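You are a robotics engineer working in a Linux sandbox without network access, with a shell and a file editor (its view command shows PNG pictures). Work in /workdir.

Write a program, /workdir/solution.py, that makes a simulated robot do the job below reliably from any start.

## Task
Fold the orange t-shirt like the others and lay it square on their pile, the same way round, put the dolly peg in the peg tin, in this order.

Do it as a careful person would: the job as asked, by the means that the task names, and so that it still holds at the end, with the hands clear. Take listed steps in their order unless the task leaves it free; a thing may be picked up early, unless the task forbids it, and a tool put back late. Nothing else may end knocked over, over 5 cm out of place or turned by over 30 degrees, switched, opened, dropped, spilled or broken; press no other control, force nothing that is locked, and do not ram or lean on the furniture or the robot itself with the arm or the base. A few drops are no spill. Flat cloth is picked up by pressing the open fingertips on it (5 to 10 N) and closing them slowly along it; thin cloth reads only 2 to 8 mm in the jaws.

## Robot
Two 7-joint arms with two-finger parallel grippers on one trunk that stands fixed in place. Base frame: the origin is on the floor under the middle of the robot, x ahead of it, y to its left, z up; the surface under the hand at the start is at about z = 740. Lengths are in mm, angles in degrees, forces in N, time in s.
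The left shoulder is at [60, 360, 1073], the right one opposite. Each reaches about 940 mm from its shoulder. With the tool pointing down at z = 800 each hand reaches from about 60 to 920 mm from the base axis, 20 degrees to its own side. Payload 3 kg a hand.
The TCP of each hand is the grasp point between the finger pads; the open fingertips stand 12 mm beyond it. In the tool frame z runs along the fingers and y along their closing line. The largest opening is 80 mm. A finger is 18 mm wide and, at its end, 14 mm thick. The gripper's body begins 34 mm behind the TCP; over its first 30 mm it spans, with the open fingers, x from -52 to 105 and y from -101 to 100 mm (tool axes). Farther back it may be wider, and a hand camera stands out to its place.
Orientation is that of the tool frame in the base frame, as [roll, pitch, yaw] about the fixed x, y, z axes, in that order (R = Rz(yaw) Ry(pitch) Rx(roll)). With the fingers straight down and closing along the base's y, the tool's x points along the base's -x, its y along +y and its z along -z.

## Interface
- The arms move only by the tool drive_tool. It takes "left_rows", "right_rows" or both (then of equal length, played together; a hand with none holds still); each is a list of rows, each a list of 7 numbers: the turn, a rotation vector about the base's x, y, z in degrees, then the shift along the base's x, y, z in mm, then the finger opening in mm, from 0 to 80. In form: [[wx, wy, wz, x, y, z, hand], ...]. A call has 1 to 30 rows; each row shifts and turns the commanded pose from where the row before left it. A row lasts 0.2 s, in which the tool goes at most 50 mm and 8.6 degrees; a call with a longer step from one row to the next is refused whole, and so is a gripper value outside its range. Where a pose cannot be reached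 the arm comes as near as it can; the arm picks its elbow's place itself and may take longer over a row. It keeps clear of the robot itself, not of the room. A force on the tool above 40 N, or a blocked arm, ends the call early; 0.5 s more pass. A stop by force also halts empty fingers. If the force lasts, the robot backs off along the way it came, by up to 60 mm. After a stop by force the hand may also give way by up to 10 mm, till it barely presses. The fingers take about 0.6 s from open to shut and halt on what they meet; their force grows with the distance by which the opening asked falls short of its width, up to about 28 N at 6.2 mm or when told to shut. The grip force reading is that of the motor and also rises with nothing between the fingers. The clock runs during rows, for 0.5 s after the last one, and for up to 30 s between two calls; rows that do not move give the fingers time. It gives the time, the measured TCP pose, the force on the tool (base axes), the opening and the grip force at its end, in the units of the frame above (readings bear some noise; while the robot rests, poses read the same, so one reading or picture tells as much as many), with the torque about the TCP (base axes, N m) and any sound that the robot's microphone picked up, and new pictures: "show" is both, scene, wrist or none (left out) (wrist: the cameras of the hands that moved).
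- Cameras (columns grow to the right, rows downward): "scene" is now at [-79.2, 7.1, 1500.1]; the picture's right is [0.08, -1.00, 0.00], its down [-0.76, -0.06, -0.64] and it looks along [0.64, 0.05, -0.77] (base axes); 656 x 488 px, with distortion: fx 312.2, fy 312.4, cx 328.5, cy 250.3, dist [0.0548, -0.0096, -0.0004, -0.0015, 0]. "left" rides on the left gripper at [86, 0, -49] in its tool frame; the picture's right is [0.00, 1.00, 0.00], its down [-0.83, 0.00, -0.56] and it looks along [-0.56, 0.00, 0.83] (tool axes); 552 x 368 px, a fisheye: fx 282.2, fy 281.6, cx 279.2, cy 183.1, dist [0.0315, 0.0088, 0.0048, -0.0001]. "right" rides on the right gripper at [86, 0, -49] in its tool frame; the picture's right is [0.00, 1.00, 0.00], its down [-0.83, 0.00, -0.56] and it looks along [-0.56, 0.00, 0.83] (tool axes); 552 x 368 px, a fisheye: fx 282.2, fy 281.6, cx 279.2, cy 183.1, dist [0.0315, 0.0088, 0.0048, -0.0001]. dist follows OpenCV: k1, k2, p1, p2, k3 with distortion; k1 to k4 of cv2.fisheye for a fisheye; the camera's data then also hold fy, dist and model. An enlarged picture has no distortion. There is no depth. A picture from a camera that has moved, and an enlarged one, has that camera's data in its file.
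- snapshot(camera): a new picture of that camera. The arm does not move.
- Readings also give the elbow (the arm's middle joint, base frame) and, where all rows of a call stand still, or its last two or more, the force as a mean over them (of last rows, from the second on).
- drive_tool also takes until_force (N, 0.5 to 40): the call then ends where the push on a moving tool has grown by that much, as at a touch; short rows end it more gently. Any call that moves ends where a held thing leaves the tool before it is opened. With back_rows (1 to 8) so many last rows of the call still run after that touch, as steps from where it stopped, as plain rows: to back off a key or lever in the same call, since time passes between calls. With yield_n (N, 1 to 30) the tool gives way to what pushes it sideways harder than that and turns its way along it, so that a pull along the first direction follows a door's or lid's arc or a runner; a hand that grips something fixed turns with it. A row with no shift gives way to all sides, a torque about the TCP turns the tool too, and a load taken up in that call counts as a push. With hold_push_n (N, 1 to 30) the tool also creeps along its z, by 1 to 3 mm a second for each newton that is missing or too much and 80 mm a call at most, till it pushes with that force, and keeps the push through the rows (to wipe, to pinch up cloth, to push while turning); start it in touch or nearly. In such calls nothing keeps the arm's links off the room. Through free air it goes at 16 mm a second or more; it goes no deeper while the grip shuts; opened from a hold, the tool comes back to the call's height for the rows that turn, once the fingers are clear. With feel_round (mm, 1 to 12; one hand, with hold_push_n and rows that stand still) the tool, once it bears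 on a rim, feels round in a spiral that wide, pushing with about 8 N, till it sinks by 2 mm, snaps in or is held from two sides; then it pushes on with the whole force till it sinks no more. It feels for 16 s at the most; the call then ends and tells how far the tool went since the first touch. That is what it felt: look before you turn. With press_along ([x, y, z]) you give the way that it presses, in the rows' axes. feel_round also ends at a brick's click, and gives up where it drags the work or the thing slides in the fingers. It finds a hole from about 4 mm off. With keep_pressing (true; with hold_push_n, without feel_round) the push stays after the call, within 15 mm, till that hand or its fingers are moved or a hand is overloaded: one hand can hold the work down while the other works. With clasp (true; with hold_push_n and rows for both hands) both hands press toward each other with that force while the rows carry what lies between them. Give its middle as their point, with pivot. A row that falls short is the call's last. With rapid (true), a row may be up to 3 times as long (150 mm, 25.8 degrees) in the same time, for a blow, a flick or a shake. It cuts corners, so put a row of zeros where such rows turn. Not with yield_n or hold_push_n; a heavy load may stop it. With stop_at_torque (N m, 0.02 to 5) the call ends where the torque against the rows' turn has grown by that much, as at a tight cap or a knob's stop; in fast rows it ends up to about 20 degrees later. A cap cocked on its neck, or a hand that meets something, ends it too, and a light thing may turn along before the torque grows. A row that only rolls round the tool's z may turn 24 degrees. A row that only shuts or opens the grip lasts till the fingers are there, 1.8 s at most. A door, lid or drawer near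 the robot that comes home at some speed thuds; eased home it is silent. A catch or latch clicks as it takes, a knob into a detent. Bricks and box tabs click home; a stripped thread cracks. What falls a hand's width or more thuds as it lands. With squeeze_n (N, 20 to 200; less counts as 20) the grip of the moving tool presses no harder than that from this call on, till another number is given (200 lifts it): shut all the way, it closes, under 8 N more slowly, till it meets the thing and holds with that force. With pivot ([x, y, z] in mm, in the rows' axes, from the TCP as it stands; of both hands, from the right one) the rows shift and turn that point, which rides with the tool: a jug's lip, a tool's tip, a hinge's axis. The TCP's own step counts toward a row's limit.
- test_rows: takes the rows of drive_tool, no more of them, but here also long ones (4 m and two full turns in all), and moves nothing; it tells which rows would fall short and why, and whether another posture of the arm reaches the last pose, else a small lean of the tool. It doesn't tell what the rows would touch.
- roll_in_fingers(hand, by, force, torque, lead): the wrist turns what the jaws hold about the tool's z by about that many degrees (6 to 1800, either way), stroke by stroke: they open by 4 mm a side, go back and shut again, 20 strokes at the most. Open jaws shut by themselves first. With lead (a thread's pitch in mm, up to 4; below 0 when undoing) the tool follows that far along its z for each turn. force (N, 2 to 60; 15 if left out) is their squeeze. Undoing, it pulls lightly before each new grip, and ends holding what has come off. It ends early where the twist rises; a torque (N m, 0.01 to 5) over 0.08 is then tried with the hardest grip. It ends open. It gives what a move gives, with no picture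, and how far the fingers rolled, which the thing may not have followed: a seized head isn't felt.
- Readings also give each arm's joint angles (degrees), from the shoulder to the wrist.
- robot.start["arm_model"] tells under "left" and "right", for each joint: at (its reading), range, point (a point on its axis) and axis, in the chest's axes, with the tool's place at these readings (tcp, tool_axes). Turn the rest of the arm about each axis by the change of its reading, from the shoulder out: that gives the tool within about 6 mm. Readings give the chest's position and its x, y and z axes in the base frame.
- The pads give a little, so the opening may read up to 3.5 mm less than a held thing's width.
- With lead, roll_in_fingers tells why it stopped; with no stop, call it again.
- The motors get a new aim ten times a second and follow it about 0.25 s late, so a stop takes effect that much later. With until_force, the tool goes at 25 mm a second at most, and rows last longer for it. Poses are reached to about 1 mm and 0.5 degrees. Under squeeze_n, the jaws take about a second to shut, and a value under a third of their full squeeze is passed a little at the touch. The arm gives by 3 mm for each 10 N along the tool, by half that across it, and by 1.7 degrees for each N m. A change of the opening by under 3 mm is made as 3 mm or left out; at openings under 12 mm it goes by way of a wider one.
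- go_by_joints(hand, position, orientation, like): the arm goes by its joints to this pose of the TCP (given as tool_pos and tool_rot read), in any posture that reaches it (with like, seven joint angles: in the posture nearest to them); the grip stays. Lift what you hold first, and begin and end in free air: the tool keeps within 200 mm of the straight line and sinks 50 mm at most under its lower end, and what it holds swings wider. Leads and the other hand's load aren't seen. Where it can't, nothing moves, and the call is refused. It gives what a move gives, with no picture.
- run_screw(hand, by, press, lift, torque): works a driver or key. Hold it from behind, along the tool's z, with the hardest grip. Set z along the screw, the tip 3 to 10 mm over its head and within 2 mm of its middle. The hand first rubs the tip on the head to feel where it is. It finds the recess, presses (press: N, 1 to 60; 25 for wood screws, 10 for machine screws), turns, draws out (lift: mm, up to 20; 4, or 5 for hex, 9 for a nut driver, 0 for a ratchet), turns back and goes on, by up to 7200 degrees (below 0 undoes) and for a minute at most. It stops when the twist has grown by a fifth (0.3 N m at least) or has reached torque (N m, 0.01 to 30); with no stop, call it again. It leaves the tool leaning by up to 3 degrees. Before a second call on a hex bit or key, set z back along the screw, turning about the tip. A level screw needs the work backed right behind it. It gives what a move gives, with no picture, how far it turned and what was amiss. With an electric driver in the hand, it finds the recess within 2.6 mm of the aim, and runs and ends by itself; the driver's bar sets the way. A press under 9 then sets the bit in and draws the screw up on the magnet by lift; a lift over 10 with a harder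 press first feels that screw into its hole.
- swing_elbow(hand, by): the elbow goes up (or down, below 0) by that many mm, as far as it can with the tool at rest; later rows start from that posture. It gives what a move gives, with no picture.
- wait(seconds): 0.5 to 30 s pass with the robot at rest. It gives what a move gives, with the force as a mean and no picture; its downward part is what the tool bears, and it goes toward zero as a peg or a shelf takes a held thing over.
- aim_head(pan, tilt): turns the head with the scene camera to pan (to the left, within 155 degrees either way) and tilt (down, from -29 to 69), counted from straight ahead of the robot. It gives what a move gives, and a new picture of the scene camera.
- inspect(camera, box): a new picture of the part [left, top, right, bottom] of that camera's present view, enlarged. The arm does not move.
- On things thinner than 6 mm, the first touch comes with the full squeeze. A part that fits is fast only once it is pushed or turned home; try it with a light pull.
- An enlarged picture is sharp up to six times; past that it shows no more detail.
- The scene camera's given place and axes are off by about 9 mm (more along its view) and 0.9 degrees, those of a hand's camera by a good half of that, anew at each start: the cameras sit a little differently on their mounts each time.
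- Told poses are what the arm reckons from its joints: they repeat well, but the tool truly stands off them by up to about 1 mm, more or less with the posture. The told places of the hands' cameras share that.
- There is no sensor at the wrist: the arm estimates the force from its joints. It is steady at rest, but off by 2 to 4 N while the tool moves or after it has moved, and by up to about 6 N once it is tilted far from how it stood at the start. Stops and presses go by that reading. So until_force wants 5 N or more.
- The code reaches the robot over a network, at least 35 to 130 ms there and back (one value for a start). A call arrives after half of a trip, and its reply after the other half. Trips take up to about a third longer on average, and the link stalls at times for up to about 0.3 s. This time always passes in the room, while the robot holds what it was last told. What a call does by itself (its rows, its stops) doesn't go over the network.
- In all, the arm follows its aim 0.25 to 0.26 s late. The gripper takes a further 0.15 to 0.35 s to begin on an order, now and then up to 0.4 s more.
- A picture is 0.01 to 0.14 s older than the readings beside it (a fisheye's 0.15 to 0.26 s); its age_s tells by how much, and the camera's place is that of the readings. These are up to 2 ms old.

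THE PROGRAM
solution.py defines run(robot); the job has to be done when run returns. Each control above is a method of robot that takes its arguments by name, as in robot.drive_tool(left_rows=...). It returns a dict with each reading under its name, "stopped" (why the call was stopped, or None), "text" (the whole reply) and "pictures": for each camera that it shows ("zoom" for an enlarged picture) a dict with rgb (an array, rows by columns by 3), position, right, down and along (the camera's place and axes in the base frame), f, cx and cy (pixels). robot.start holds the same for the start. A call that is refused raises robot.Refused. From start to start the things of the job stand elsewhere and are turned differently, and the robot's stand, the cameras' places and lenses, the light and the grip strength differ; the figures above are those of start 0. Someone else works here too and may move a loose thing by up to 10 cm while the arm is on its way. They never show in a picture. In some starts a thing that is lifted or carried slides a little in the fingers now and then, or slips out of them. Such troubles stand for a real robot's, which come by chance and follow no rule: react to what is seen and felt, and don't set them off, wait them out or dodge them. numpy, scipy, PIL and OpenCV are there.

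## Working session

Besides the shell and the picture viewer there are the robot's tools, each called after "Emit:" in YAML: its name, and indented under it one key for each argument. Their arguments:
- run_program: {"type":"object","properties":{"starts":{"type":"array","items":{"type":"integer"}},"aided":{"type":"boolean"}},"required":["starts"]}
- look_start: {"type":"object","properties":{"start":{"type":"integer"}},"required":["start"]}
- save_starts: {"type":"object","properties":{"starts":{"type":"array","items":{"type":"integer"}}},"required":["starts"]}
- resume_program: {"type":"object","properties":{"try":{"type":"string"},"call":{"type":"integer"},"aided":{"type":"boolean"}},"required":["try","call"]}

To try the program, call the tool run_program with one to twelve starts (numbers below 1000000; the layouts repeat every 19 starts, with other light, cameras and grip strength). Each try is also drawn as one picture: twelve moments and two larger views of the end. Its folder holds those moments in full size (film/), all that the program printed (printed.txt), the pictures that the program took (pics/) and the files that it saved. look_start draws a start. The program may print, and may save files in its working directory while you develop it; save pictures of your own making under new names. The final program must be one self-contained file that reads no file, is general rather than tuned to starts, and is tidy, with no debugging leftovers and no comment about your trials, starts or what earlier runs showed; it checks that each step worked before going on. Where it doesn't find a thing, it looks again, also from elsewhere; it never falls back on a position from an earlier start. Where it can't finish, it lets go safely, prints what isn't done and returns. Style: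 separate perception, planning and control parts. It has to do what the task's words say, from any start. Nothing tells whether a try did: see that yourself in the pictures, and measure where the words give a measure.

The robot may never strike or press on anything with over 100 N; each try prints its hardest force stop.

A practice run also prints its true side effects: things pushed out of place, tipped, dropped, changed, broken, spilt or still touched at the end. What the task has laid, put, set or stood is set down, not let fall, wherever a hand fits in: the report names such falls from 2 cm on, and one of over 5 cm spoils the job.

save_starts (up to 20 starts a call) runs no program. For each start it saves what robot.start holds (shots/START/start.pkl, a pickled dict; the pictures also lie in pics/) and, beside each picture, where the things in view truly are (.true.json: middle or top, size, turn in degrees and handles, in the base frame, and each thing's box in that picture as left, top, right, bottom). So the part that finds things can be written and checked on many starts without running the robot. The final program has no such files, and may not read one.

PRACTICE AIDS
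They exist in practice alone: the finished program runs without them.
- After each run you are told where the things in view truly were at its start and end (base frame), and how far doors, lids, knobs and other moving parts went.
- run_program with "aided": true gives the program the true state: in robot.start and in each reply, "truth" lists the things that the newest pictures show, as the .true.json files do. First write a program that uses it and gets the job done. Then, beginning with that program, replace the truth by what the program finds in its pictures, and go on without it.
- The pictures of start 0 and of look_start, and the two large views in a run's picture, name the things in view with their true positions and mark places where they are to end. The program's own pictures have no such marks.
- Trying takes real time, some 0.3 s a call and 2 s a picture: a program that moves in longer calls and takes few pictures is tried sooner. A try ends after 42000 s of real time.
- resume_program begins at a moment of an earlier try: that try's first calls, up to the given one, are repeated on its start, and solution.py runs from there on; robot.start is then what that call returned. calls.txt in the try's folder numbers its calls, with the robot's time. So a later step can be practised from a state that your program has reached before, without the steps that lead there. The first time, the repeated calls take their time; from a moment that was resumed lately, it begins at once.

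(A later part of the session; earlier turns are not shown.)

```bash
cd /workdir && cat src/b3_shirt.py src/b4_slab.py
```

```text
def mirrored(half):
    return np.vstack([half, np.array(half, float)[::-1] * (1, -1)])


# The cut of the t-shirt: x runs from the hem to the collar. TRUNK leaves out the sleeves' loose ends.
SHIRT_LENGTH, HEM, CUFF, SHOULDER_END, PRINT = 435.0, (0.0, 158.0), (310.0, 225.0), (402.0, 133.0), (315.0, 0.0)
SHIRT = mirrored([HEM, (265, 160), (255, 192), (337, 246), SHOULDER_END, (SHIRT_LENGTH, 56), (423, 25)])
TRUNK = mirrored([HEM, (265, 160), (270, 182), (368, 188), SHOULDER_END, (SHIRT_LENGTH, 56), (423, 25)])
# The outline of the collar: x runs from between its tips toward the hem.
COLLAR = mirrored([(19, 84), (12, 64), (0, 55), (4, 38), (6, 12)])
RIB_WIDTH = 14.0

Edge = namedtuple('Edge', 'point inward')


class Cloth:
    """The orange shirt as seen from above."""

    def __init__(self, sight):
        self.sight, self.grid = sight, sight.grid
        self.outline = find_blob(sight.orange, sight.grid, (3e3, 3e5), 'the orange shirt')
        self.mask = self.grid.fill(self.outline)
        self.points = self.grid.points[self.mask]
        self.middle = self.points.mean(0)
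        self.area = len(self.points) * self.grid.cell ** 2
        self.print_shows = bool(blobs(without_specks(self.mask & ~sight.orange & ~sight.bare, self.grid, 9),
                                      self.grid, 400))

    def innermost(self):
        return self.points[np.argmax(depth_inside(self.mask, self.grid)[self.mask])]

    def edge_at(self, point, radius=45.0):
        """The edge at a point of the outline, and the share of a disc there that is cloth."""
        near = self.points[length(self.points - point) < radius]
        return Edge(point, heading(near.mean(0) - point)), len(near) * (self.grid.cell / radius) ** 2 / np.pi

    def tips(self, cost):
        """The corners that stick out, first those that are sharp and whose place costs little."""
        hull = cv2.convexHull(self.outline.astype(np.float32))[:, 0].astype(float)
        ranked = sorted(map(self.edge_at, hull), key=lambda tip: 300 * tip[1] + cost(tip[0].point))
        tips = []
        for edge, _ in ranked:
            if all(length(edge.point - tip.point) > 40 for tip in tips):
                tips.append(edge)
        return tips

    def outermost(self, near, direction, radius):
        """The point of the outline near a place that lies farthest in a direction."""
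        distance = length(self.outline - near)
        close = self.outline[distance <= max(radius, distance.min() + 10)]
        return close[np.argmax(close @ unit(direction))]


def cut(polygon, normal, offset):
    """The part of a polygon where point @ normal <= offset."""
    over = polygon @ normal - offset
    part = []
    for a, b, over_a, over_b in zip(polygon, np.roll(polygon, -1, 0), over, np.roll(over, -1)):
        if over_a <= 0:
            part.append(a)
        if over_a * over_b < 0:
            part.append(a + (b - a) * over_a / (over_a - over_b))
    return np.reshape(part, (-1, 2))


class Lie(namedtuple('Lie', 'x y angle scale_x scale_y crease_angle crease_offset')):
    """How the shirt lies: spread out, with what is beyond one straight crease turned over."""

    NO_CREASE = 1000.0

    def beyond(self, points):
        return np.asarray(points) @ unit(self.crease_angle) - self.crease_offset

    def to_table(self, points):
        folded = points - 2 * np.maximum(self.beyond(points), 0)[..., None] * unit(self.crease_angle)
        return turned(folded * (self.scale_x, self.scale_y), self.angle) + (self.x, self.y)

    def layers(self, shape):
        normal = unit(self.crease_angle)
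        return [self.to_table(cut(shape, sign * normal, sign * self.crease_offset)) for sign in (1, -1)]

    def misfit(self, mask, grid):
        """The share of the seen cloth that this lie fails to explain."""
        trunk, whole = grid.fill(*self.layers(TRUNK)), grid.fill(*self.layers(SHIRT))
        wrong = (trunk & ~mask).sum() + (mask & ~whole).sum() + 0.3 * (whole & ~trunk & ~mask).sum()
        return wrong / mask.sum() + 3 * ((self.scale_x - 0.98) ** 2 + (self.scale_y - 0.98) ** 2)


class LieFinder:
    """Fits the shirt's cut to its outline: coarsely over all creases and turns, then finely."""

    STEP = 5

    def __init__(self):
        grid = Grid((-500, -600), (900, 600), 6.0)
        self.lies = [Lie(0, 0, 0, 0.98, 0.98, 0, Lie.NO_CREASE)]
        for angle in range(-90, 90, 10):
            along = SHIRT @ unit(angle)
            self.lies += [Lie(0, 0, 0, 0.98, 0.98, angle, offset)
                          for offset in np.arange(along.min() + 50, along.max() - 40, 20)]
        self.middles, self.spectra, self.areas = map(np.array, zip(*(
            self._signature(grid.fill(*lie.layers(SHIRT)), grid) for lie in self.lies)))

    def _signature(self, mask, grid):
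        middle = grid.points[mask].mean(0)
        radii = np.arange(5.0, 340.0, 10.0)
        rings = middle + radii[:, None, None] * unit(np.arange(0, 360, self.STEP)).T
        polar = grid.read(mask.astype(np.float32), rings) * np.sqrt(radii)[:, None]
        return middle, np.fft.rfft(polar), (polar ** 2).sum()

    def fit(self, cloth, creased):
        """The best lie with or without a crease, and its misfit."""
        grid = Grid(cloth.middle - 360, cloth.middle + 360, 4.0)
        mask = grid.fill(cloth.outline[::4])
        middle, spectrum, _ = self._signature(mask, grid)
        wrong = self.areas[:, None] - 2 * np.fft.irfft((spectrum * self.spectra.conj()).sum(1))
        wrong[ndimage.minimum_filter1d(wrong, 9, axis=1, mode='wrap') < wrong] = np.inf
        wrong[slice(0, 1) if creased else slice(1, None)] = np.inf
        fits = []
        for index, turn in zip(*np.unravel_index(np.argsort(wrong, None)[:16 if creased else 3], wrong.shape)):
            x, y = middle - turned(self.middles[index], turn * self.STEP)
            rough = self.lies[index]._replace(x=x, y=y, angle=turn * self.STEP)
            fits.append(self._refine(rough, mask, grid, 7 if creased else 5))
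        return min(fits, key=lambda fit: fit[1])

    @staticmethod
    def _refine(rough, mask, grid, free):
        pivot = np.array([SHIRT_LENGTH / 2, 0.0])

        def varied(change):
            lie = Lie(*(np.array(rough) + np.pad(change, (0, 7 - free)) * (12, 12, 4, 0.03, 0.03, 5, 12)))
            lie = lie._replace(crease_offset=lie.crease_offset
                               + pivot @ (unit(lie.crease_angle) - unit(rough.crease_angle)))
            x, y = rough.to_table(pivot) - lie.to_table(pivot) + 2 * np.array(lie[:2]) - rough[:2]
            return lie._replace(x=x, y=y)

        best = optimize.minimize(lambda change: varied(change).misfit(mask, grid), np.zeros(free),
                                 method='Nelder-Mead', options={'initial_simplex': np.eye(free + 1, free, -1),
                                                                'xatol': 0.05, 'fatol': 1e-3, 'maxfev': 250})
        return varied(best.x), best.fun


def cover_depth(lie, part, point):
    """How deep a point on the table lies within the layer that a part of the cut does not belong to."""
    cover = lie.layers(TRUNK)[int(lie.beyond(part) <= 0)].astype(np.float32)
    return cv2.pointPolygonTest(cover, point, True) if len(cover) > 2 else -np.inf


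def find_collar(outline, rough):
    """The collar near a rough frame (origin between its tips, x toward the hem), and how far the outline is off it."""
    grid = Grid(rough.origin - 170, rough.origin + 170, 1.0)
    mask = grid.fill(outline)
    inside = depth_inside(mask, grid) - depth_inside(~mask, grid)
    profile = np.concatenate([np.linspace(a, b, 5) for a, b in zip(COLLAR, COLLAR[1:])])
    origins = rough.to_table(Grid((-40, -40), (41, 41), 2.0).points.reshape(-1, 2))
    fits = []
    for angle in rough.angle + np.arange(-16, 17, 2):
        misses = np.sqrt(np.mean(grid.read(inside, origins[:, None] + turned(profile, angle)) ** 2, 1))
        fits.append((Frame(origins[np.argmin(misses)], angle), misses.min()))
    return min(fits, key=lambda fit: fit[1])


def collar_of(cloth, lie):
    top, below = lie.to_table(np.array([[SHIRT_LENGTH, 0.0], [SHIRT_LENGTH - 10, 0.0]]))
    return find_collar(cloth.outline, Frame(top, heading(below - top)))


def lies_face_up(cloth, lie, point):
    return cloth.print_shows == (lie.beyond(point) * lie.beyond(PRINT) > 0)


def right_and_left(cloth, lie):
    """The signs of the cut's y on the wearer's right and left."""
    return (1, -1) if cloth.print_shows == (lie.beyond(PRINT) <= 0) else (-1, 1)


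def corners_of(cloth, lie, corner):
    return lie.to_table(np.array([(corner[0], side * corner[1]) for side in right_and_left(cloth, lie)]))


def shoulder_holds(cloth, lie):
    """Pairs of free edges on the wearer's right and left shoulder, the best first."""
    collar, miss = collar_of(cloth, lie)
    options = {1: [], -1: []}
    for side, out in itertools.product(options, (80, 96, 112, 126, 140, 155)):
        place = collar.to_table((0.5 * out - 26, side * out))
        edge = Edge(cloth.outline[np.argmin(length(cloth.outline - place))], collar.angle)
        covered = cover_depth(lie, (SHIRT_LENGTH, 0), edge.point + 26 * unit(edge.inward))
        if miss < 4.6 and covered < 10 and length(edge.point - place) < 25:
            options[side].append((abs(out - 138) + 3 * max(covered + 15, 0), edge))
    order = -1 if lies_face_up(cloth, lie, (SHIRT_LENGTH, 0)) else 1
    pairs = sorted(itertools.product(*options.values()), key=lambda pair: pair[0][0] + pair[1][0])
    return [[edge for _, edge in pair[::order]] for pair in pairs]


def hem_holds(cloth, lie):
    """The pair of edges beside the wearer's right and left corner of the hem, if both lie free."""
    edges = []
    for side in right_and_left(cloth, lie):
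        inside = np.array([25, (HEM[1] - 25) * side])
        place, within, above, aside = lie.to_table(inside + [(-25, 25 * side), (0, 0), (1, 0), (0, -15 * side)])
        corner = cloth.outermost(place, heading(place - within), 50)
        if length(corner - place) > 55 or cover_depth(lie, inside, within) > -8:
            return []
        edges.append(Edge(corner + aside - within, heading(above - within)))
    return [edges]


def reach_out(outline, frame, along, side):
    """How far an outline reaches from a frame's x axis to one side, around a place along it."""
    x, y = frame.from_table(outline).T
    return (side * y[np.abs(x - along) < 20]).max(initial=0)


class Slab:
    """Something oblong as seen from above: its frame lies at its middle, with x along its straight sides."""

    def __init__(self, outline, about=None):
        middle, sides, angle = cv2.minAreaRect(outline.astype(np.float32))
        about = angle + 90 * (sides[1] > sides[0]) if about is None else about
        frame = Frame(np.array(middle), about + wrap(angle - about, 90))
        local = frame.from_table(outline)
        flanks = local[np.abs(local[:, 0]) < local[:, 0].max() - 35]
        if len(flanks) > 40:
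            slopes = [stats.siegelslopes(*flanks[flanks[:, 1] * side > 0][::3].T[::-1])[0] for side in (1, -1)]
            frame = Frame(frame.origin, frame.angle + heading((1.0, np.mean(slopes))))
            local = frame.from_table(outline)
        self.outline = outline
        self.frame = Frame(frame.to_table((local.min(0) + local.max(0)) / 2), frame.angle)
        self.size = np.ptp(local, axis=0)
        self.fullness = cv2.contourArea(outline.astype(np.float32)) / self.size.prod()

    def bulge(self):
        """The most by which a part of either side, or of the end that x points away from, stands out of the rest."""
        grid = Grid(-self.size / 2, self.size / 2, 1.0)
        mask = grid.fill(self.frame.from_table(self.outline))
        return max(np.median(side.argmax(0)) for side in (mask, mask[::-1], mask.T))

    def collar(self, direction=1):
        """The collar at the end toward which x points, or at the other end, and how far the outline is off it."""
        end = self.frame.to_table((direction * self.size[0] / 2, 0))
        return find_collar(self.outline, Frame(end, self.frame.angle + 90 + 90 * direction))

    def collar_first(self):
        return self if self.collar()[1] < self.collar(-1)[1] else Slab(self.outline, self.frame.angle + 180)


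def creased_share(cloth, slab):
    """The share of a folded shirt's top, away from its collar, print and rim, that shows sharp shadows."""
    light = np.log(cloth.sight.rgb[..., 0].astype(np.float32) + 6)
    sharp = ndimage.gaussian_gradient_magnitude(light, 2.0) > 0.035
    neck = slab.frame.to_table((slab.size[0] / 2, 0))
    plain = (depth_inside(cloth.sight.orange, cloth.grid) > 12) & (depth_inside(cloth.mask, cloth.grid) > 32)
    plain &= length(cloth.grid.points - neck) > 90
    return (sharp & plain).sum() / (plain.sum() + 1)


def find_neckline(cloth, slab):
    """The lowest point of the neckline on a folded shirt: its rib shows as two dark arcs, one within the other."""
    light = np.log(cloth.sight.rgb[..., 0].astype(np.float32) + 6)
    inside = depth_inside(cloth.sight.orange, cloth.grid) > 5
    xx, xy, yy = (inside * ndimage.gaussian_filter(light, 1.5, order=order) for order in ((0, 2), (1, 1), (2, 0)))
    rays = unit(slab.frame.angle + 180 + np.arange(-55, 56, 5)).T
    furrows = [np.clip(xx * x * x + 2 * xy * x * y + yy * y * y, -0.0033, 0.01) for x, y in rays]
    lows = slab.frame.to_table(Grid((-95, -60), (-30, 61), 2.0).points.reshape(-1, 1, 2) + (slab.size[0] / 2, 0))
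    fits = []
    for radius in (35, 42, 50, 60):
        middles = lows + radius * unit(slab.frame.angle)
        score = sum(cloth.grid.read(furrow, middles + np.outer((radius, radius + RIB_WIDTH), ray)).mean(1)
                    for furrow, ray in zip(furrows, rays))
        fits.append((-score.max(), lows[np.argmax(score), 0]))
    return cheapest(fits)[0]


def faults_of_fold(cloth, slab, pile, slack):
    """In what a folded shirt is unlike those on the pile; a slack of 0 asks for the best, one of 1 for what will do."""
    aside = abs(slab.frame.from_table(find_neckline(cloth, slab))[1])
    checks = {'its size is wrong': np.all(np.abs(slab.size - pile.size - (9, 7)) < 17 + 5 * slack),
              'it is not square': slab.fullness > 0.82 - 0.03 * slack,
              'something sticks out': slab.bulge() < 12 + 4 * slack,
              'its collar is not in the middle': aside < 17 + 9 * slack,
              'its front is not on top': cloth.print_shows,
              'it is not smooth': creased_share(cloth, slab) < 0.07 + 0.03 * slack}
    return [fault for fault, fine in checks.items() if not fine]


def edge_offset(slab, pile):
    """The most by which a corner of a slab lies off the pile's edges."""
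    corners = np.array([(1, 1), (1, -1), (-1, -1), (-1, 1)]) / 2
    return np.abs(pile.frame.from_table(slab.frame.to_table(corners * slab.size)) - corners * pile.size).max()


def find_peg(masks, ground, grid):
    """The dolly peg: in one of the masks of wood, a thing of its length and width with its ground all round it."""
    found = []
    for wood in masks:
        for part in blobs(ndimage.binary_closing(wood, np.ones((int(6 / grid.cell) | 1,) * 2)), grid, 500):
            middle, sides, angle = cv2.minAreaRect(grid.points[part].astype(np.float32))
            around = ground[np.abs(depth_inside(~part, grid) - 12) < 4].mean()
            unlike = abs(max(sides) - PEG_LENGTH) / 30 + abs(min(sides) - PEG_WIDTH) / 20 + 2 * (1 - around)
            if unlike < 1.3:
                found.append((unlike, Frame(np.array(middle), angle + 90 * (sides[1] > sides[0]))))
    if not found:
        raise Setback('the dolly peg is not in sight')
    return min(found, key=lambda option: option[0])[1]


def lies_in(peg, tin):
    ends = peg.to_table([(-PEG_LENGTH / 2, 0), (PEG_LENGTH / 2, 0)])
    return np.all(np.abs(tin.frame.from_table(ends)) < tin.size / 2)


def is_in_place(tin, sight):
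    """Whether a close view shows the tin's yellow where the tin was seen before, and not beside it."""
    beyond = (np.abs(tin.frame.from_table(sight.grid.points[sight.yellow])) - tin.size / 2).max(-1)
    return (beyond < 0).sum() > 1500 and (beyond > 11).sum() < 120
```

```bash
cd /workdir && cat src/c1_plan.py src/c2_fold.py
```

```text
# ======================================================================================
# Planning
# ======================================================================================

SHOULDER = {hand: np.array([60.0, 360.0 * side, 1073.0]) for hand, side in SIDE.items()}
UPPER_ARM, FOREARM, WRIST_BACK, WRIST_ASIDE = 326.6, 392.8, 207.0, 88.0
LEAST_STRETCH, MOST_STRETCH, ARM_RADIUS, ARM_ROOM = 245.0, 703.0, 52.0, 38.0
YAW_RANGE = 145.0
THING_HEIGHT, MOST_OVERREACH = 58.0, 35.0
HOP_Z, TRAVEL_Z = TABLE + 90.0, TABLE + 290.0
PARKING = {hand: make_pose((300.0, 600.0 * side), TABLE + 320, -45.0 * side) for hand, side in SIDE.items()}
# In the tool frame: the underside of the gripper's body and of its camera, and the wrist above them.
BODY = np.array([(x, y, -34.0) for x in range(-34, 35, 17) for y in range(-100, 101, 25)]
                + [(x, y, -34.0) for x in (-52, 52, 70, 88, 105) for y in (-24, 0, 24)]
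                + [(x, y, -220.0) for x, y in 55 * unit(np.arange(0, 360, 45)).T])

Pinch = namedtuple('Pinch', 'pose slide width cost')


def yaw_middle(hand, point):
    """The yaw at which the wrist's last joint stands in the middle of its range."""
    return heading(point[:2] - SHOULDER[hand][:2]) - 45.0 * SIDE[hand]


def within_wrist(hand, point, yaw):
    middle = yaw_middle(hand, point)
    return middle + wrap(yaw - middle)


def wrist_of(hand, pose):
    """The middle of the wrist, and the direction of its hinge toward the other arm."""
    along = tool_axes(pose)[:, 2]
    flange = pose[:3] - WRIST_BACK * along
    hinge = np.cross(along, flange - SHOULDER[hand])
    hinge /= length(hinge)
    return flange - WRIST_ASIDE * np.cross(hinge, along), hinge * SIDE[hand]


def stretch_of(hand, pose):
    return length(wrist_of(hand, pose)[0] - SHOULDER[hand])


def in_reach(hand, pose):
    return (LEAST_STRETCH <= stretch_of(hand, pose) <= MOST_STRETCH
            and abs(pose[3] - yaw_middle(hand, pose)) <= YAW_RANGE)


def eased(hand, pose):
    """The pose turned into the wrist's range, and leaning to or from the shoulder as far as its reach needs."""
    pose = pose.copy()
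    middle = yaw_middle(hand, pose)
    pose[3] = np.clip(pose[3], middle - YAW_RANGE + 1, middle + YAW_RANGE - 1)
    step = unit(heading(SHOULDER[hand][:2] - pose[:2])) * (2.0 if stretch_of(hand, pose) > FOREARM else -2.0)
    while length(pose[4:]) < 54 and not in_reach(hand, pose):
        pose[4:] += step
    return pose


def posture(hand, pose):
    """Roughly the joint angles with which the arm holds a pose with its elbow up, and the place of that elbow."""
    reach = wrist_of(hand, pose)[0] - SHOULDER[hand]
    span, bearing = length(reach), heading(reach)
    cosines = [(UPPER_ARM ** 2 + a ** 2 - b ** 2) / (2 * UPPER_ARM * a) for a, b in ((span, FOREARM), (FOREARM, span))]
    at_shoulder, at_elbow = np.degrees(np.arccos(np.clip(cosines, -1, 1)))
    slant = heading((reach[2], length(reach[:2]))) - at_shoulder
    upper, elbow = slant - 14.6, 206.8 - at_elbow
    angles = [-SIDE[hand] * bearing, upper, 0.0, elbow, 0.0, 180 - upper - elbow + pose[4:] @ unit(bearing),
              SIDE[hand] * (pose[3] - bearing)]
    up, out = UPPER_ARM * unit(slant)
    return angles, SHOULDER[hand] + (*(out * unit(bearing)), up)


def arm_balls(hand, pose):
    """The middles of a row of balls that covers the forearm and the hand."""
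    (wrist, hinge), elbow = wrist_of(hand, pose), posture(hand, pose)[1]
    in_hand = [(0, 0, -240), (0, 0, -140), (0, 55, -70), (0, -55, -70), (60, 0, -70)]
    return np.vstack([np.linspace(elbow, wrist + 80 * hinge, 5), wrist, in_base(pose, in_hand)])


def gap_between(balls, others):
    return length(balls[:, None] - others).min() - 2 * ARM_RADIUS


def arm_gap(poses):
    return gap_between(*itertools.starmap(arm_balls, poses.items()))


def parted(poses, gap, lean=0.0, shift=0.0):
    """Both hands' poses, leaning or shifted apart in steps of that size till the arms keep a gap; none shifts ahead."""
    away = unit(heading(poses['left'] - poses['right']))
    steps = {hand: make_pose(shift * (side * away - (abs(away[0]), 0)), 0.0, 0.0, side * lean * away)
             for hand, side in SIDE.items()}
    for count in range(9):
        apart = {hand: eased(hand, poses[hand] + count * steps[hand]) for hand in HANDS}
        if arm_gap(apart) > gap:
            break
    return apart


def plan_going_on(ways, poses):
    """The rest of the ways from where a move fell short, with the hands leaning apart up to their last poses."""
    lean = make_pose((0, 0), 0, 0, 6 * unit(heading(poses['left'] - poses['right'])))
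    passed = np.argmin(sum(length((way - poses[hand])[:, :3]) for hand, way in ways.items()))
    return {hand: [pose + SIDE[hand] * lean for pose in (poses[hand], *way[passed + 1:-1])] + way[-1:]
            for hand, way in ways.items()}


def in_base(pose, points):
    return pose[:3] + np.asarray(points) @ tool_axes(pose).T


def is_clear(pose, width, table, headroom=14.0):
    """Whether the hand keeps off the table with its body, and off what stands on and behind it altogether."""
    body = in_base(pose, BODY)
    points = np.vstack([body, in_base(pose, [(x, side * (width / 2 + 14), 10) for x in (-9, 9) for side in (-1, 1)])])
    return body[:, 2].min() > TABLE + headroom and table.overreach(body) < MOST_OVERREACH and all(
        np.all(table.clearance(points[points[:, 2] < top, :2], tall) > 14)
        for top, tall in ((TIN_RIM + 8, False), (TABLE + THING_HEIGHT, True)))


def plan_letting_go(hand, pose, table):
    """The pose brought within reach, drawn back and raised till the hand's body is off the cloth and other things."""
    pose = eased(hand, pose)
    pose[0] -= max(table.overreach(in_base(pose, BODY)) + 15 - MOST_OVERREACH, 0)
    while pose[2] < HOP_Z and not is_clear(eased(hand, pose), 28.0, table, headroom=38.0):
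        pose = at_height(pose, pose[2] + 3)
    return eased(hand, pose)


def camera_pose(point, height, yaw, lean=24.0):
    """The pose that holds the hand's camera over a point; at this lean it looks straight down past the fingers."""
    pose = make_pose(point, TABLE + height, yaw, lean * unit(yaw))
    pose[:3] -= tool_axes(pose) @ CAMERA
    return pose


def plan_look(hand, point, height, yaw_now):
    """A pose from which the hand's camera sees a point from above, or from as near there as it gets."""
    easy = SHOULDER[hand][:2] + (450.0, 0.0)
    for share in np.linspace(0, 1, 21):
        for yaw in sorted(range(-270, 271, 15), key=lambda yaw: abs(yaw - yaw_now)):
            pose = camera_pose(point + share * (easy - point), height, yaw)
            if in_reach(hand, pose):
                return pose
    raise Setback('there is no pose to look from')


def picture_box(pose, point, radius):
    """The part of the hand camera's picture that shows a circle on the table."""
    circle = np.column_stack([point + radius * unit(np.arange(0, 360, 15)).T, np.full(24, TABLE)])
    rays = ((circle - pose[:3]) @ tool_axes(pose) - CAMERA) @ CAMERA_AXES.T
    across = length(rays[:, :2])[:, None]
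    pixels = PICTURE_SIZE / 2 + FOCAL_LENGTH * rays[:, :2] / across * np.arctan2(across, rays[:, 2:])
    pixels = np.clip(pixels, 0, PICTURE_SIZE - 1)
    return [int(value) for value in (*pixels.min(0), *pixels.max(0))]


def make_pinch(hand, spot, closing, flip, lean, width=40.0, tilt=1.5):
    """A pinch of an edge: the inner finger stays on the cloth at the spot, the outer one scoops the edge up to it.

    The tilt lowers the outer finger, but not onto the table, where it would jam as it slides.
    """
    slide = (width / 2 - 4) * unit(closing)
    pose = make_pose(spot - width / 2 * unit(closing), TABLE + 12, within_wrist(hand, spot, closing + flip),
                     lean * unit(closing + 90) - tilt * unit(closing))
    return Pinch(pose, slide, width, 0.0)


def possible_pinches(hand, edge, depth, table, yaw_wanted, swivel, **style):
    """The pinches of an edge that are within reach and clear of other things, the handiest first."""
    spot = edge.point + depth * unit(edge.inward)
    options = []
    for turn, flip, lean in itertools.product(range(-swivel, swivel + 1, 15), (-90, 90), range(-30, 31, 3)):
        pinch = make_pinch(hand, spot, edge.inward + turn, flip, lean, **style)
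        twist = 0.05 * abs(pinch.pose[3] - yaw_wanted) + 0.1 * abs(pinch.pose[3] - yaw_middle(hand, spot))
        options.append(pinch._replace(cost=abs(turn) + 1.5 * abs(lean) + twist))
    for pinch in sorted(options, key=lambda pinch: pinch.cost):
        ends = pinch.pose, pinch.pose + np.r_[pinch.slide, np.zeros(4)]
        if all(in_reach(hand, pose) and is_clear(pose, pinch.width, table, headroom=9.0) for pose in ends):
            yield pinch


def plan_pinch(hand, edge, depth, table, yaw_wanted, swivel):
    return next(possible_pinches(hand, edge, depth, table, yaw_wanted, swivel), None)


def plan_two_pinches(edges, table, swivel, room=ARM_ROOM, **style):
    """Ever deeper pinches of two edges by the left and the right hand, with the cameras turned outward."""
    outward = {hand: wrap(heading(edges[0].point - edges[1].point) - 90) - 90 * side for hand, side in SIDE.items()}
    plans = []
    for depth in (26, 34, 42):
        lefts, rights = ([pinch for pinch in possible_pinches(hand, edge, depth, table, outward[hand], swivel, **style)
                          if abs(pinch.pose[3] - outward[hand]) < 90] for hand, edge in zip(HANDS, edges))
        balls = [arm_balls('right', right.pose) for right in rights]
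        options = []
        for left in lefts:
            own = arm_balls('left', left.pose)
            options += [(left.cost + right.cost + 2 * max(room - gap, 0), left, right)
                        for right, others in zip(rights, balls) if (gap := gap_between(own, others)) > 14]
        if not options:
            break
        plans.append(dict(zip(HANDS, cheapest(options))))
    return plans


def plan_lane(table):
    """Where to spread the shirt: the frame's origin is at the collar and its x runs to the hem."""
    def along_lane(shape):
        points = np.concatenate([np.linspace(a, b, 5) for a, b in zip(shape, np.roll(shape, -1, 0))])
        return points * (-1, 1) + (SHIRT_LENGTH, 0)

    def lack(have, want):
        return np.maximum(want - have, 0) ** 2

    origins = Grid((220, -650), (620, 450), 10.0).points.reshape(-1, 1, 2)
    best = []
    for angle in range(-30, 31, 3):
        trunk, whole = (origins + turned(along_lane(shape), angle) for shape in (TRUNK, SHIRT))
        cost = 20 * lack(table.inset(trunk).min(1), 25) + lack(table.clearance(trunk).min(1), 80)
        cost += lack(table.clearance(whole).min(1), 40) + 2.5 * angle ** 2
        for hand, side in SIDE.items():
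            near, far = (length(origins[:, 0] + turned((along, 75 * side), angle) - SHOULDER[hand][:2])
                         for along in (20, SHIRT_LENGTH))
            cost += 10 * lack(near, 330) + 0.1 * lack(740, far) + 2 * lack(830, far)
        best.append((cost.min(), origins[np.argmin(cost), 0], float(angle)))
    return Frame(*cheapest(best))


def away_from(place):
    return lambda point: -length(point - place)


def near_corners(right, left):
    """Which tip to hang the shirt from: with the wearer's left side in the right hand, its back comes to lie on top."""
    return lambda point: 3 * min(length(point - left), length(point - right) + 80)


def plan_drawing_out(lane, yaw):
    """The right hand's first and last poses for drawing the hanging shirt out, its end within the left hand's reach."""
    less = np.clip(length(lane.to_table((200, 0)) - SHOULDER['left'][:2]) - 720, 0, 100)
    return (make_pose(lane.to_table((250, 180 + less / 3)), TABLE + 550, yaw),
            make_pose(lane.to_table((150, less - 320)), TABLE + 230, yaw))


class Pair(namedtuple('Pair', 'lane yaws span')):
    """Both hands abreast of the lane."""

    def at(self, along, z, aside=0.0):
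        """The hands' poses, leaning apart where the arms would meet."""
        return parted({hand: make_pose(self.lane.to_table((along, aside + side * self.span / 2)), z, self.yaws[hand])
                       for hand, side in SIDE.items()}, 15.0, lean=3.0)


def plan_laying_away(pair, table):
    """The hands' first and last poses for laying the hanging shirt down away from the robot."""
    def cost(place):
        ends = pair.lane.to_table(np.add(place, [(0, pair.span / 2), (0, -pair.span / 2)]))
        reach = length(pair.lane.to_table(np.add(place, (-235, 0))) - SHOULDER['left'][:2])
        return (0.2 * length(np.subtract(place, (385, 0))) + 0.5 * max(reach - 820, 0)
                + max(table.overreach(ends) + 80, 0) - min(table.clearance(ends).min(), 50))

    if pair.span < 400:
        return pair.at(-20, TABLE + 450), pair.at(415, TABLE + 32)
    along, aside = min(itertools.product(range(345, 416, 10), range(-40, 81, 10)), key=cost)
    return pair.at(along - 365, TABLE + 350, aside), pair.at(along, TABLE + 32, aside)


def plan_laying_toward(pair):
    """The hands' first and last poses for laying the hanging shirt down toward the robot."""
    for along in range(540, 400, -10):
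        first = pair.at(along, TABLE + 425)
        if all(in_reach(hand, first[hand]) for hand in HANDS):
            break
    return first, pair.at(45, TABLE + 26)


def plan_drawing(first, last, count=6):
    """A way that lays hanging cloth down behind the hand: level at first, then ever steeper."""
    shares = np.linspace(0, 1, count + 1)
    return [at_height(first + share * (last - first), first[2] + share ** 1.25 * (last[2] - first[2]))
            for share in shares]


Flap = namedtuple('Flap', 'edge target arch')
FLAP_DEPTH = 24.0


def sleeve_end(points, beyond):
    """Where the sleeve reaches out farthest, in points along and out from the shirt's middle."""
    along, out = points.T
    return points[np.argmax(out - 2 * np.maximum(np.abs(along - 112) - 20, 0) - 1e3 * (out < beyond))]


def plan_flap(outline, frame, side, half_width, flat):
    """What is to be turned onto the shirt's back next on one side: the hem's corner, the sleeve or nothing.

    Flat is the outline, in the shirt's frame, from before any of it was turned over.
    """
    points = frame.from_table(outline) * (1, side)
    along, out = points.T
    hem = along[np.abs(out) < 60].max(initial=0)
    if out[along > hem - 70].max(initial=0) > half_width + 20:
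        corner = points[np.argmax(along + out)]
        tip = points[np.argmax(out - 5 * np.abs(along - corner[0] + 22))]
        place, reach, crease = hem - 22, HEM[1], half_width - 4
    elif out[along < 200].max(initial=0) > half_width + 30:
        tip = sleeve_end(points, half_width + 28)
        place, reach = sleeve_end(flat * (1, side), half_width + 28)
        place, reach, crease = place - 15, min(reach, tip[1] + 35), half_width - 3
    else:
        return None
    swing = reach - FLAP_DEPTH - crease
    target = frame.to_table((place, side * (crease - swing)))
    return Flap(Edge(frame.to_table(tip * (1, side)), frame.angle - 90 * side), target, 0.65 * swing)


def plan_arch(first, last, arch, count=7):
    """A way over half an ellipse."""
    return [first + (last - first) * (1 - cos) / 2 + (0, 0, arch * sin, 0, 0, 0)
            for cos, sin in unit(np.linspace(0, 180, count + 1)[1:]).T]


def plan_flap_hand(flap, depth, table, yaws):
    """The hand that turns a flap over most easily, its pinch and the pose at which it lets go; or None."""
    options = []
    for hand in HANDS:
        pinch = plan_pinch(hand, flap.edge, depth, table, yaws[hand], swivel=60)
        if pinch:
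            inward = unit(flap.edge.inward)
            swivel = wrap(heading(pinch.slide) - flap.edge.inward)
            target = flap.target - (depth - FLAP_DEPTH) * inward
            wanted = make_pose(target, TABLE + 38, pinch.pose[3] - swivel, 10 * inward)
            last = plan_letting_go(hand, wanted, table)
            options.append((pinch.cost + 1.5 * length(last - wanted), hand, pinch, last))
    return cheapest(options) if options else None


def shoulder_edges(strip):
    """The edges beside the collar of a shirt whose sides are folded in, the left one first."""
    along, across = strip.frame.from_table(strip.outline).T
    edges = []
    for side in (1, -1):
        y = side * (reach_out(strip.outline, strip.frame, along.min() + 40, side) - 20)
        edges.append(Edge(strip.frame.to_table((along[np.abs(across - y) < 3].min(), y)), strip.frame.angle))
    return sorted(edges, key=lambda edge: -edge.point[1])


def plan_halving(strip, poses, table, pull=60.0, beyond=40.0):
    """The hands' ways: they pull the shirt toward its collar, then carry the shoulders over to just beyond the hem."""
    frame = strip.frame
    places = {hand: frame.from_table(pose[:2]) for hand, pose in poses.items()}
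    hem_middle = np.mean([side * reach_out(strip.outline, frame, strip.size[0] / 2 - 30, side) for side in (1, -1)])
    aside = hem_middle - np.mean(list(places.values()), 0)[1]
    ways = {hand: [] for hand in HANDS}
    for share, z in ((0, 45), (0.07, 85), (0.25, 140), (0.51, 180), (0.77, 140), (0.96, 75), (1, 38)):
        level = {hand: make_pose(frame.to_table((x - pull + share * (beyond - 2 * x), y + share * aside)),
                                 TABLE + z, poses[hand][3]) for hand, (x, y) in places.items()}
        for hand, pose in parted(level, 40.0 - 22.0 * share, lean=3.0).items():
            ways[hand].append(plan_letting_go(hand, pose, table))
    return ways


def plan_drawing_up(first, shirt, pile, side):
    """The way on which a hand lifts the folded shirt's edge over the pile and draws the rest up after it."""
    end = pile.to_table(shirt.from_table(first[:2]) - (0, 13 * side))
    yaw, way = first[3] + wrap(pile.angle - shirt.angle), length(first[:2] - end)
    return [make_pose(end + (first[:2] - end) * left / way, PILE_TOP + z, yaw)
            for left, z in ((way + 10, 28), (way - 5, 86), (68, 86), (12, 54), (0, 30))]


def plan_squaring(shirt, before, pile):
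    """Where to press and how to push the corner at the fold that is most out of the shape the shirt had before."""
    pushes = []
    for diagonal in unit(pile.angle + np.array([225, 135])).T:
        want, have = (outline[np.argsort(outline @ diagonal)[-15:]].mean(0)
                      for outline in (pile.to_table(before.frame.from_table(before.outline)), shirt.outline))
        pushes.append((-length(want - have), have - 36 * diagonal, want - have))
    return cheapest(pushes)


def plan_peg_grips(hand, peg, floor, table):
    """The poses in which a hand can hold a peg that lies on a floor, by how the peg then sits in the fingers."""
    grips = {}
    for flip, pitch, roll in itertools.product((0, 180), range(-30, 31, 6), (-18, 18, -12, 12, -6, 6, 0)):
        lean = pitch * unit(peg.angle) + roll * unit(peg.angle + 90)
        z = floor + 13.5 + 0.4 * abs(roll) + 0.08 * abs(pitch)
        pose = make_pose(peg.origin, z, within_wrist(hand, peg.origin, peg.angle + flip), lean)
        pose[:2] += (z - floor - PEG_WIDTH / 2) * np.radians(lean)
        if in_reach(hand, pose) and (table is None or is_clear(pose, PEG_OPENING, table)):
            twist = abs(pose[3] - yaw_middle(hand, pose))
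            grips[flip, pitch] = abs(pitch) / 2 + 2 * abs(roll) + 0.03 * twist, pose
    return grips


def plan_peg_move(peg, tin, table):
    """A hand and its poses to take the peg and to set it down: in the tin, or else where the other hand gets at it."""
    def moves(hand, places, floor, obstacles):
        takes = plan_peg_grips(hand, peg, TABLE, table)
        for extra, place in places:
            for sit, (cost, pose) in plan_peg_grips(hand, place, floor, obstacles).items():
                if sit in takes:
                    yield extra + cost + takes[sit][0], hand, takes[sit][1], pose

    in_tin = [(abs(turn), Frame(tin.origin, tin.angle + flip + turn)) for flip in (0, 180) for turn in (-15, 0, 15)]
    options = [move for hand in HANDS for move in moves(hand, in_tin, TIN_FLOOR, None)]
    if not options:
        points = Grid((350, -400), (800, 400), 20.0).points.reshape(-1, 2)
        reach = np.max([length(points - SHOULDER[hand][:2]) for hand in HANDS], 0)
        cost = 3 * np.maximum(150 - table.room(points), 0) + np.maximum(reach - 720, 0)
        spot = points[np.argmin(cost + 0.1 * length(points - peg.origin))]
        between = [(0.1 * abs(wrap(angle - peg.angle)), Frame(spot, angle)) for angle in range(0, 360, 30)]
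        if length(spot - peg.origin) > 40:
            options = [move for hand in HANDS for move in moves(hand, between, TABLE, table)]
    if not options:
        raise Setback('no hand gets at both the peg and its tin')
    return cheapest(options)


def plan_peg_way(first, last, table):
    """A low way from over one pose to over another, rising only over what is taller than the tin."""
    way = []
    for pose in np.linspace(first, last, 14):
        ends = pose[:2] + np.outer((-1, 0, 1), PEG_LENGTH / 2 * unit(pose[3]))
        blocked = table.clearance(ends, tall=True).min() < 15
        way.append(at_height(pose, pose[2] + (THING_HEIGHT + 10 if blocked else 38)))
    return way
```

```bash
cd /workdir && cat src/d1_arms.py src/e1_unfold.py
```

```text
# ======================================================================================
# Control
# ======================================================================================

class Arms:
    """Moves the hands through poses and works their fingers."""

    def __init__(self, robot):
        self.robot, self.reading = robot, robot.start
        self.jaws = dict.fromkeys(HANDS, OPEN)

    def pose(self, hand):
        point = np.array(self.reading[hand + '_tool_pos'], float)
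        axes = Rotation.from_euler('xyz', self.reading[hand + '_tool_rot'], degrees=True).as_matrix()
        up = -axes[:, 2]
        pose = make_pose(point, point[2], 0.0, unit(heading(up)) * heading((up[2], length(up[:2]))))
        pose[3] = within_wrist(hand, point, -heading(tool_axes(pose).T @ axes[:, 0]))
        return pose

    def opening(self, hand):
        return self.reading[hand + '_opening']

    def holds(self, hand):
        return self.jaws[hand] == 0 and self.opening(hand) > 0.6

    def drive(self, steps, **options):
        """Play each hand's steps (turn, shift and opening); to run into something unasked is a setback."""
        for first in range(0, len(next(iter(steps.values()))), 30):
            rows = {hand + '_rows': np.array(steps[hand][first:first + 30], float).tolist() for hand in steps}
            try:
                self.reading = self.robot.drive_tool(**rows, **options)
            except self.robot.Refused as refusal:
                raise Setback(f'a move was refused: {refusal}') from refusal
            if self.reading['stopped']:
                if 'until_force' in options or 'left the tool' in self.reading['stopped']:
                    return
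                raise Setback(self.reading['stopped'])

    def follow(self, ways, step=45.0, rest=0, **options):
        """Move the hands together, each through its list of poses."""
        now = {hand: self.pose(hand) for hand in ways}
        steps = {hand: [] for hand in ways}
        for goals in zip(*ways.values()):
            changes = {hand: goal - now[hand] for hand, goal in zip(ways, goals)}
            count = 1 + int(max(max(length(d[:3]) / step, length(d[3:]) / 7.0) for d in changes.values()))
            for hand, _ in itertools.product(ways, range(count)):
                then = now[hand] + changes[hand] / count
                turn = Rotation.from_matrix(tool_axes(then) @ tool_axes(now[hand]).T).as_rotvec(degrees=True)
                steps[hand].append([*turn, *(then - now[hand])[:3], self.jaws[hand]])
                now[hand] = then
        self.drive({hand: steps[hand] + [[0.0] * 6 + [self.jaws[hand]]] * rest for hand in ways}, **options)

    def are_at(self, goals, tolerance):
        return all(length((self.pose(hand) - goal)[:3]) < tolerance for hand, goal in goals.items())

    def carry(self, ways, **options):
        """Follow the ways to their ends with something in each hand, and see that it is still there."""
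        for _ in range(4):
            ways = {hand: [eased(hand, pose) for pose in way] for hand, way in ways.items()}
            self.follow(ways, **options)
            if not all(map(self.holds, ways)):
                raise Setback('what was held has slipped out of the fingers')
            if 'until_force' in options or self.are_at({hand: way[-1] for hand, way in ways.items()}, 15.0):
                return
            ways = plan_going_on(ways, {hand: self.pose(hand) for hand in HANDS})
        raise Setback('a hand does not get to its place')

    def rise(self, hands, z):
        poses = {hand: eased(hand, at_height(self.pose(hand), z)) for hand in hands if self.pose(hand)[2] < z - 10}
        if len(poses) == 2:
            poses = parted(poses, 70.0, shift=10.0)
        if poses:
            self.follow({hand: [pose] for hand, pose in poses.items()})

    def swing(self, hand, pose):
        """Take a hand through free air by its joints, which also brings its elbow back up."""
        angles = Rotation.from_matrix(tool_axes(pose)).as_euler('xyz', degrees=True)
        try:
            self.reading = self.robot.go_by_joints(hand=hand, position=pose[:3].tolist(), orientation=angles.tolist(),
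                                                   like=[float(angle) for angle in posture(hand, pose)[0]])
        except self.robot.Refused:
            self.follow({hand: [eased(hand, between) for between in np.linspace(self.pose(hand), pose, 6)]})
        if self.reading['stopped']:
            raise Setback(self.reading['stopped'])

    def travel(self, goals, **options):
        """Bring empty hands to poses, over all that stands on the table; an idle hand makes way."""
        places = {hand: PARKING[hand] for hand in HANDS if not self.holds(hand)}
        places.update(goals)
        above = {hand: eased(hand, at_height(pose, max(pose[2], TRAVEL_Z))) for hand, pose in places.items()
                 if length(at_height(pose - self.pose(hand), 0)) > 60}
        if len(above) == 2:
            above = parted(above, 70.0, shift=10.0)
        self.rise(above, TRAVEL_Z)
        self.rise(places, HOP_Z)
        for hand in sorted(above, key=lambda hand: -arm_gap({hand: above[hand], OTHER[hand]: self.pose(OTHER[hand])})):
            self.swing(hand, above[hand])
        if goals:
            self.follow({hand: [eased(hand, at_height(goal, max(goal[2], z))) for z in (HOP_Z, 0)]
                         for hand, goal in goals.items()}, **options)
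        for _ in range(3):
            if self.are_at(goals, 12.0):
                return
            self.follow({hand: [goal] for hand, goal in goals.items()}, **options)
        raise Setback('a hand does not get to its place')

    def pinch(self, pinches, thickness=0.0):
        """Press the open fingers on the cloth and shut them along it."""
        self.jaws.update({hand: pinch.width for hand, pinch in pinches.items()})
        self.travel({hand: at_height(pinch.pose, pinch.pose[2] + 50 + thickness) for hand, pinch in pinches.items()})
        self.follow({hand: [at_height(pinch.pose, pinch.pose[2] + 6 + thickness)] for hand, pinch in pinches.items()},
                    step=6, until_force=12)
        self.jaws.update(dict.fromkeys(pinches, 0.0))
        self.drive({hand: [[0.0] * 6 + [pinch.width]] * int(4 + thickness / 3)
                    + [[0, 0, 0, *pinch.slide / 5, 0, pinch.width * left / 5] for left in (4, 3, 2, 1, 0)]
                    + [[0.0] * 7] for hand, pinch in pinches.items()}, hold_push_n=7)
        if max(map(self.opening, pinches)) > 4:
            self.drive({hand: [[0.0] * 7] * 2 for hand in pinches}, hold_push_n=7)

    def pinch_both(self, plans, thickness=0.0):
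        """Try pairs of pinches till both hands hold the cloth."""
        for pinches in plans:
            self.pinch({hand: pinch for hand, pinch in pinches.items() if not self.holds(hand)}, thickness=thickness)
            if all(map(self.holds, HANDS)):
                return
        raise Setback('the shirt could not be pinched with both hands')

    def release(self, directions, width=28.0):
        """Open the fingers a little and draw them off the cloth, each hand in its direction."""
        self.jaws.update(dict.fromkeys(directions, width))
        self.drive({hand: [[0.0] * 6 + [width]] for hand in directions})
        self.follow({hand: [eased(hand, self.pose(hand) + make_pose(on * unit(direction), up, 0.0))
                            for on, up in ((12, 4), (24, 24), (24, 68))] for hand, direction in directions.items()})


class Eyes:
    """Takes pictures with the hands' cameras."""

    # Camera places from which the two hands survey the table: x, y to the hand's side, height, yaw, lean.
    SURVEY = ((330, 280, 400, 40, 0), (430, 300, 480, 0, 24), (500, 500, 520, 90, 24),
              (640, 420, 420, 130, 12), (600, 290, 580, 175, 24))

    def __init__(self, arms):
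        self.arms = arms
        self.mounts, self.table_tints = {}, {}

    def survey(self):
        """Look over the whole table from several places; this also tells how the cameras sit."""
        shots = {hand: [] for hand in HANDS}
        self.arms.jaws = dict.fromkeys(HANDS, OPEN)
        for x, y, height, yaw, lean in self.SURVEY:
            self.arms.travel({hand: camera_pose((x, y * side), height, -yaw * side, lean)
                              for hand, side in SIDE.items()}, rest=2, show='wrist')
            for hand in HANDS:
                shots[hand].append((self.arms.reading['pictures'][hand], self.arms.pose(hand)))
        sights = []
        for hand in HANDS:
            self.mounts[hand] = find_mount(shots[hand])
            views = [View(picture, pose, self.mounts[hand]) for picture, pose in shots[hand]]
            if hand not in self.table_tints:
                self.table_tints[hand] = find_table_tint(views)
            sights += [Sight(view, self.table_tints[hand], TableMap.GRID, TABLE) for view in views]
        return TableMap(sights)

    def look(self, hand, point, radius, z, height=520.0):
        """An enlarged picture of the surroundings of a point, taken from above and laid on the level z."""
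        self.arms.jaws[hand] = OPEN
        self.arms.travel({hand: plan_look(hand, point, height, self.arms.pose(hand)[3])})
        return self.glance(hand, point, radius, z)

    def glance(self, hand, point, radius, z):
        """The same from where the hand is."""
        pose, mount = self.arms.pose(hand), self.mounts[hand]
        picture = self.arms.robot.inspect(camera=hand, box=picture_box(pose, point, radius))['pictures']['zoom']
        grid = Grid(point - 1.2 * radius, point + 1.2 * radius, 1.0)
        return Sight(View(picture, pose, mount), self.table_tints[hand], grid, z)


class Bench:
    """What all steps share: the robot, the map of the table and the lane where there is room to work."""

    def __init__(self, robot):
        self.arms = Arms(robot)
        self.eyes = Eyes(self.arms)
        self.table = self.eyes.survey()
        self.lane = plan_lane(self.table)

    @contextmanager
    def trying(self):
        """After a setback within this block the hands are emptied and the job goes on below it."""
        try:
            yield
        except Setback as setback:
            print(f'Setback: {setback}')
            self.let_go()

    def let_go(self):
        """Set down in the lane whatever the hands hold, and lift them off."""
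        arms = self.arms
        poses = {hand: arms.pose(hand) for hand in HANDS if arms.holds(hand)}
        if poses:
            middle = np.mean(list(poses.values()), 0)
            shift = self.lane.to_table((300, 0)) - middle[:2]
            if middle[2] > TABLE + 45:
                with suppress(Setback):
                    arms.travel({})
                with suppress(Setback):
                    arms.carry({hand: [make_pose(pose[:2] + share * shift, z, pose[3], pose[4:])
                                       for share, z in ((0, max(pose[2], HOP_Z)), (1, HOP_Z), (1, TABLE + 38))]
                                for hand, pose in poses.items()})
            with suppress(Setback):
                arms.release(dict.fromkeys(poses, self.lane.angle), width=50.0)
        arms.jaws = dict.fromkeys(HANDS, 50.0)


class Spreading:
    """Takes the shirt out of its heap and lays it flat and face down along the lane."""

    HOLD_Z = TABLE + 480.0

    def __init__(self, bench):
        self.bench, self.arms, self.eyes, self.table = bench, bench.arms, bench.eyes, bench.table
        self.finder = LieFinder()

    @property
    def lane(self):
        return self.bench.lane

    def open_up(self, heap):
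        self.fetch(heap)
        self.hang_by_far_ends(self.look(), away_from(self.lane.to_table((400, 40))))

    def run(self):
        """Gives the spread cloth and its frame, which runs from the collar to the hem."""
        layings, sides, corners = 0, itertools.cycle((70, 180, 70, -70)), itertools.cycle((CUFF, HEM))
        for allowed in np.linspace(0.06, 0.085, 12):
            with self.bench.trying():
                cloth = self.look()
                lie, misfit = self.finder.fit(cloth, creased=False)
                if misfit < allowed and not cloth.print_shows and abs(wrap(lie.angle + 180 - self.lane.angle)) < 20:
                    collar = collar_of(cloth, lie)[0].origin
                    return cloth, Frame(collar, heading((lie.x, lie.y) - collar))
                if misfit > 0.06:
                    creased = self.finder.fit(cloth, creased=True)
                    lie, misfit = creased if creased[1] < misfit - 0.015 else (lie, misfit)
                layings += 1
                if not (misfit < 0.14 and layings <= 3 and self.lay_again(cloth, lie)):
                    layings = 0
                    self.hang_by_far_ends(cloth, near_corners(*corners_of(cloth, lie, next(corners))) if misfit < 0.1
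                                          else away_from(cloth.middle - 600 * unit(self.lane.angle + next(sides))))
        raise Setback('the shirt does not come to lie flat')

    def look(self):
        """The shirt in the lane; if it lies elsewhere it is fetched first."""
        middle = self.lane.to_table((SHIRT_LENGTH / 2, 0))
        for _ in range(3):
            sight = self.eyes.look('right', middle, 330, TABLE + 5)
            self.table.update(sight)
            self.bench.lane = plan_lane(self.table)
            with suppress(Setback):
                cloth = Cloth(sight)
                if length(cloth.middle - middle) < 200:
                    return cloth
            self.fetch(self.eyes.survey().find_shirt())
        raise Setback('the shirt does not come to lie in the lane')

    def lay_again(self, cloth, lie):
        """Lift the shirt by its shoulders or its hem and lay it on its front, with its collar toward the robot."""
        for holds, away in ((shoulder_holds, False), (hem_holds, True)):
            for left, right in holds(cloth, lie):
                turn = wrap(heading(left.point - right.point) - 90 - self.lane.angle)
                plans = abs(turn) < 110 and plan_two_pinches((left, right), self.table, swivel=45)
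                if plans:
                    self.arms.pinch_both(plans)
                    self.lay(away)
                    return True
        return False

    def fetch(self, point):
        """Lift the heap by its top, or flat cloth by a pinch, and draw it out along the lane."""
        hand = 'left' if point[1] + self.lane.to_table((200, 0))[1] > 0 else 'right'
        for attempt in range(4):
            cloth = Cloth(self.eyes.look(hand, point, 200, TABLE + 50, height=400))
            point = cloth.middle if attempt == 0 else cloth.innermost()
            pose = eased(hand, make_pose(point, TABLE + 56, 0.0))
            floor = PILE_TOP if length(point - self.table.find_pile()) < 115 else TABLE
            if attempt < 2 and floor == TABLE:
                self.arms.jaws[hand] = 40.0
                self.arms.travel({hand: pose})
                self.arms.jaws[hand] = 0.0
                self.arms.follow({hand: [pose]}, rest=1)
            else:
                self.arms.pinch({hand: Pinch(at_height(pose, floor + 12), np.zeros(2), 50.0, 0.0)}, thickness=45)
            if self.arms.holds(hand):
                break
        first, last = (make_pose(self.lane.to_table((along, 40)), TABLE + z, self.lane.angle - 90)
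                       for along, z in ((-20, 440), (380, 55)))
        self.arms.carry({hand: [at_height(pose, TABLE + 440), first]}, rest=2)
        self.arms.carry({hand: plan_drawing(first, last)})
        self.arms.release({hand: self.lane.angle}, width=60.0)

    def take_tip(self, hand, cloth, cost):
        pinches = (plan_pinch(hand, tip, depth, self.table, self.arms.pose(hand)[3], swivel=90)
                   for tip in cloth.tips(cost) for depth in (28, 40))
        for pinch in itertools.islice(filter(None, pinches), 6):
            self.arms.pinch({hand: pinch}, thickness=2)
            if self.arms.holds(hand):
                return
        raise Setback('no tip of the shirt could be pinched')

    def hang_by_far_ends(self, cloth, cost):
        """Hang the shirt from a tip in the right hand, draw it out, take its other end with the left and lay it."""
        self.take_tip('right', cloth, cost)
        pose = self.arms.pose('right')
        first, last = plan_drawing_out(self.lane, pose[3])
        self.arms.carry({'right': [at_height(pose, TABLE + 200), first]}, rest=3)
        self.arms.carry({'right': plan_drawing(first, last)})
        cloth = Cloth(self.eyes.look('left', self.lane.to_table((220, 90)), 240, TABLE + 8, height=420))
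        self.take_tip('left', cloth, away_from(last[:2]))
        self.lay(away=True)

    def stretch(self, along):
        """Lift the shirt with both hands and pull it taut between them; gives the pair of poses at that span."""
        poses = {hand: self.arms.pose(hand) for hand in HANDS}
        across = (poses['left'] - poses['right'])[:2]
        turn = wrap(self.lane.angle + 90 - heading(across))
        pair = Pair(self.lane, {hand: poses[hand][3] + turn for hand in HANDS}, max(length(across) - 15, 190.0))
        lifted, held = pair.at(max(along, 140), TABLE + 270), pair.at(along, self.HOLD_Z)
        self.arms.carry({hand: [at_height(poses[hand], poses[hand][2] + 70), lifted[hand], held[hand]]
                         for hand in HANDS})
        self.arms.carry({hand: [pose] for hand, pose in pair._replace(span=520).at(along, self.HOLD_Z).items()},
                        step=6, until_force=5)
        return pair._replace(span=length((self.arms.pose('left') - self.arms.pose('right'))[:2]) - 18)

    def lay(self, away):
        """Lay the shirt down with both hands while going away from the robot or toward it."""
        first, last = plan_laying_away(self.stretch(40), self.table) if away else plan_laying_toward(self.stretch(250))
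        self.arms.carry({hand: plan_drawing(first[hand], plan_letting_go(hand, last[hand], self.table))
                         for hand in HANDS})
        self.arms.release(dict.fromkeys(HANDS, self.lane.angle + (0 if away else 180)))
```

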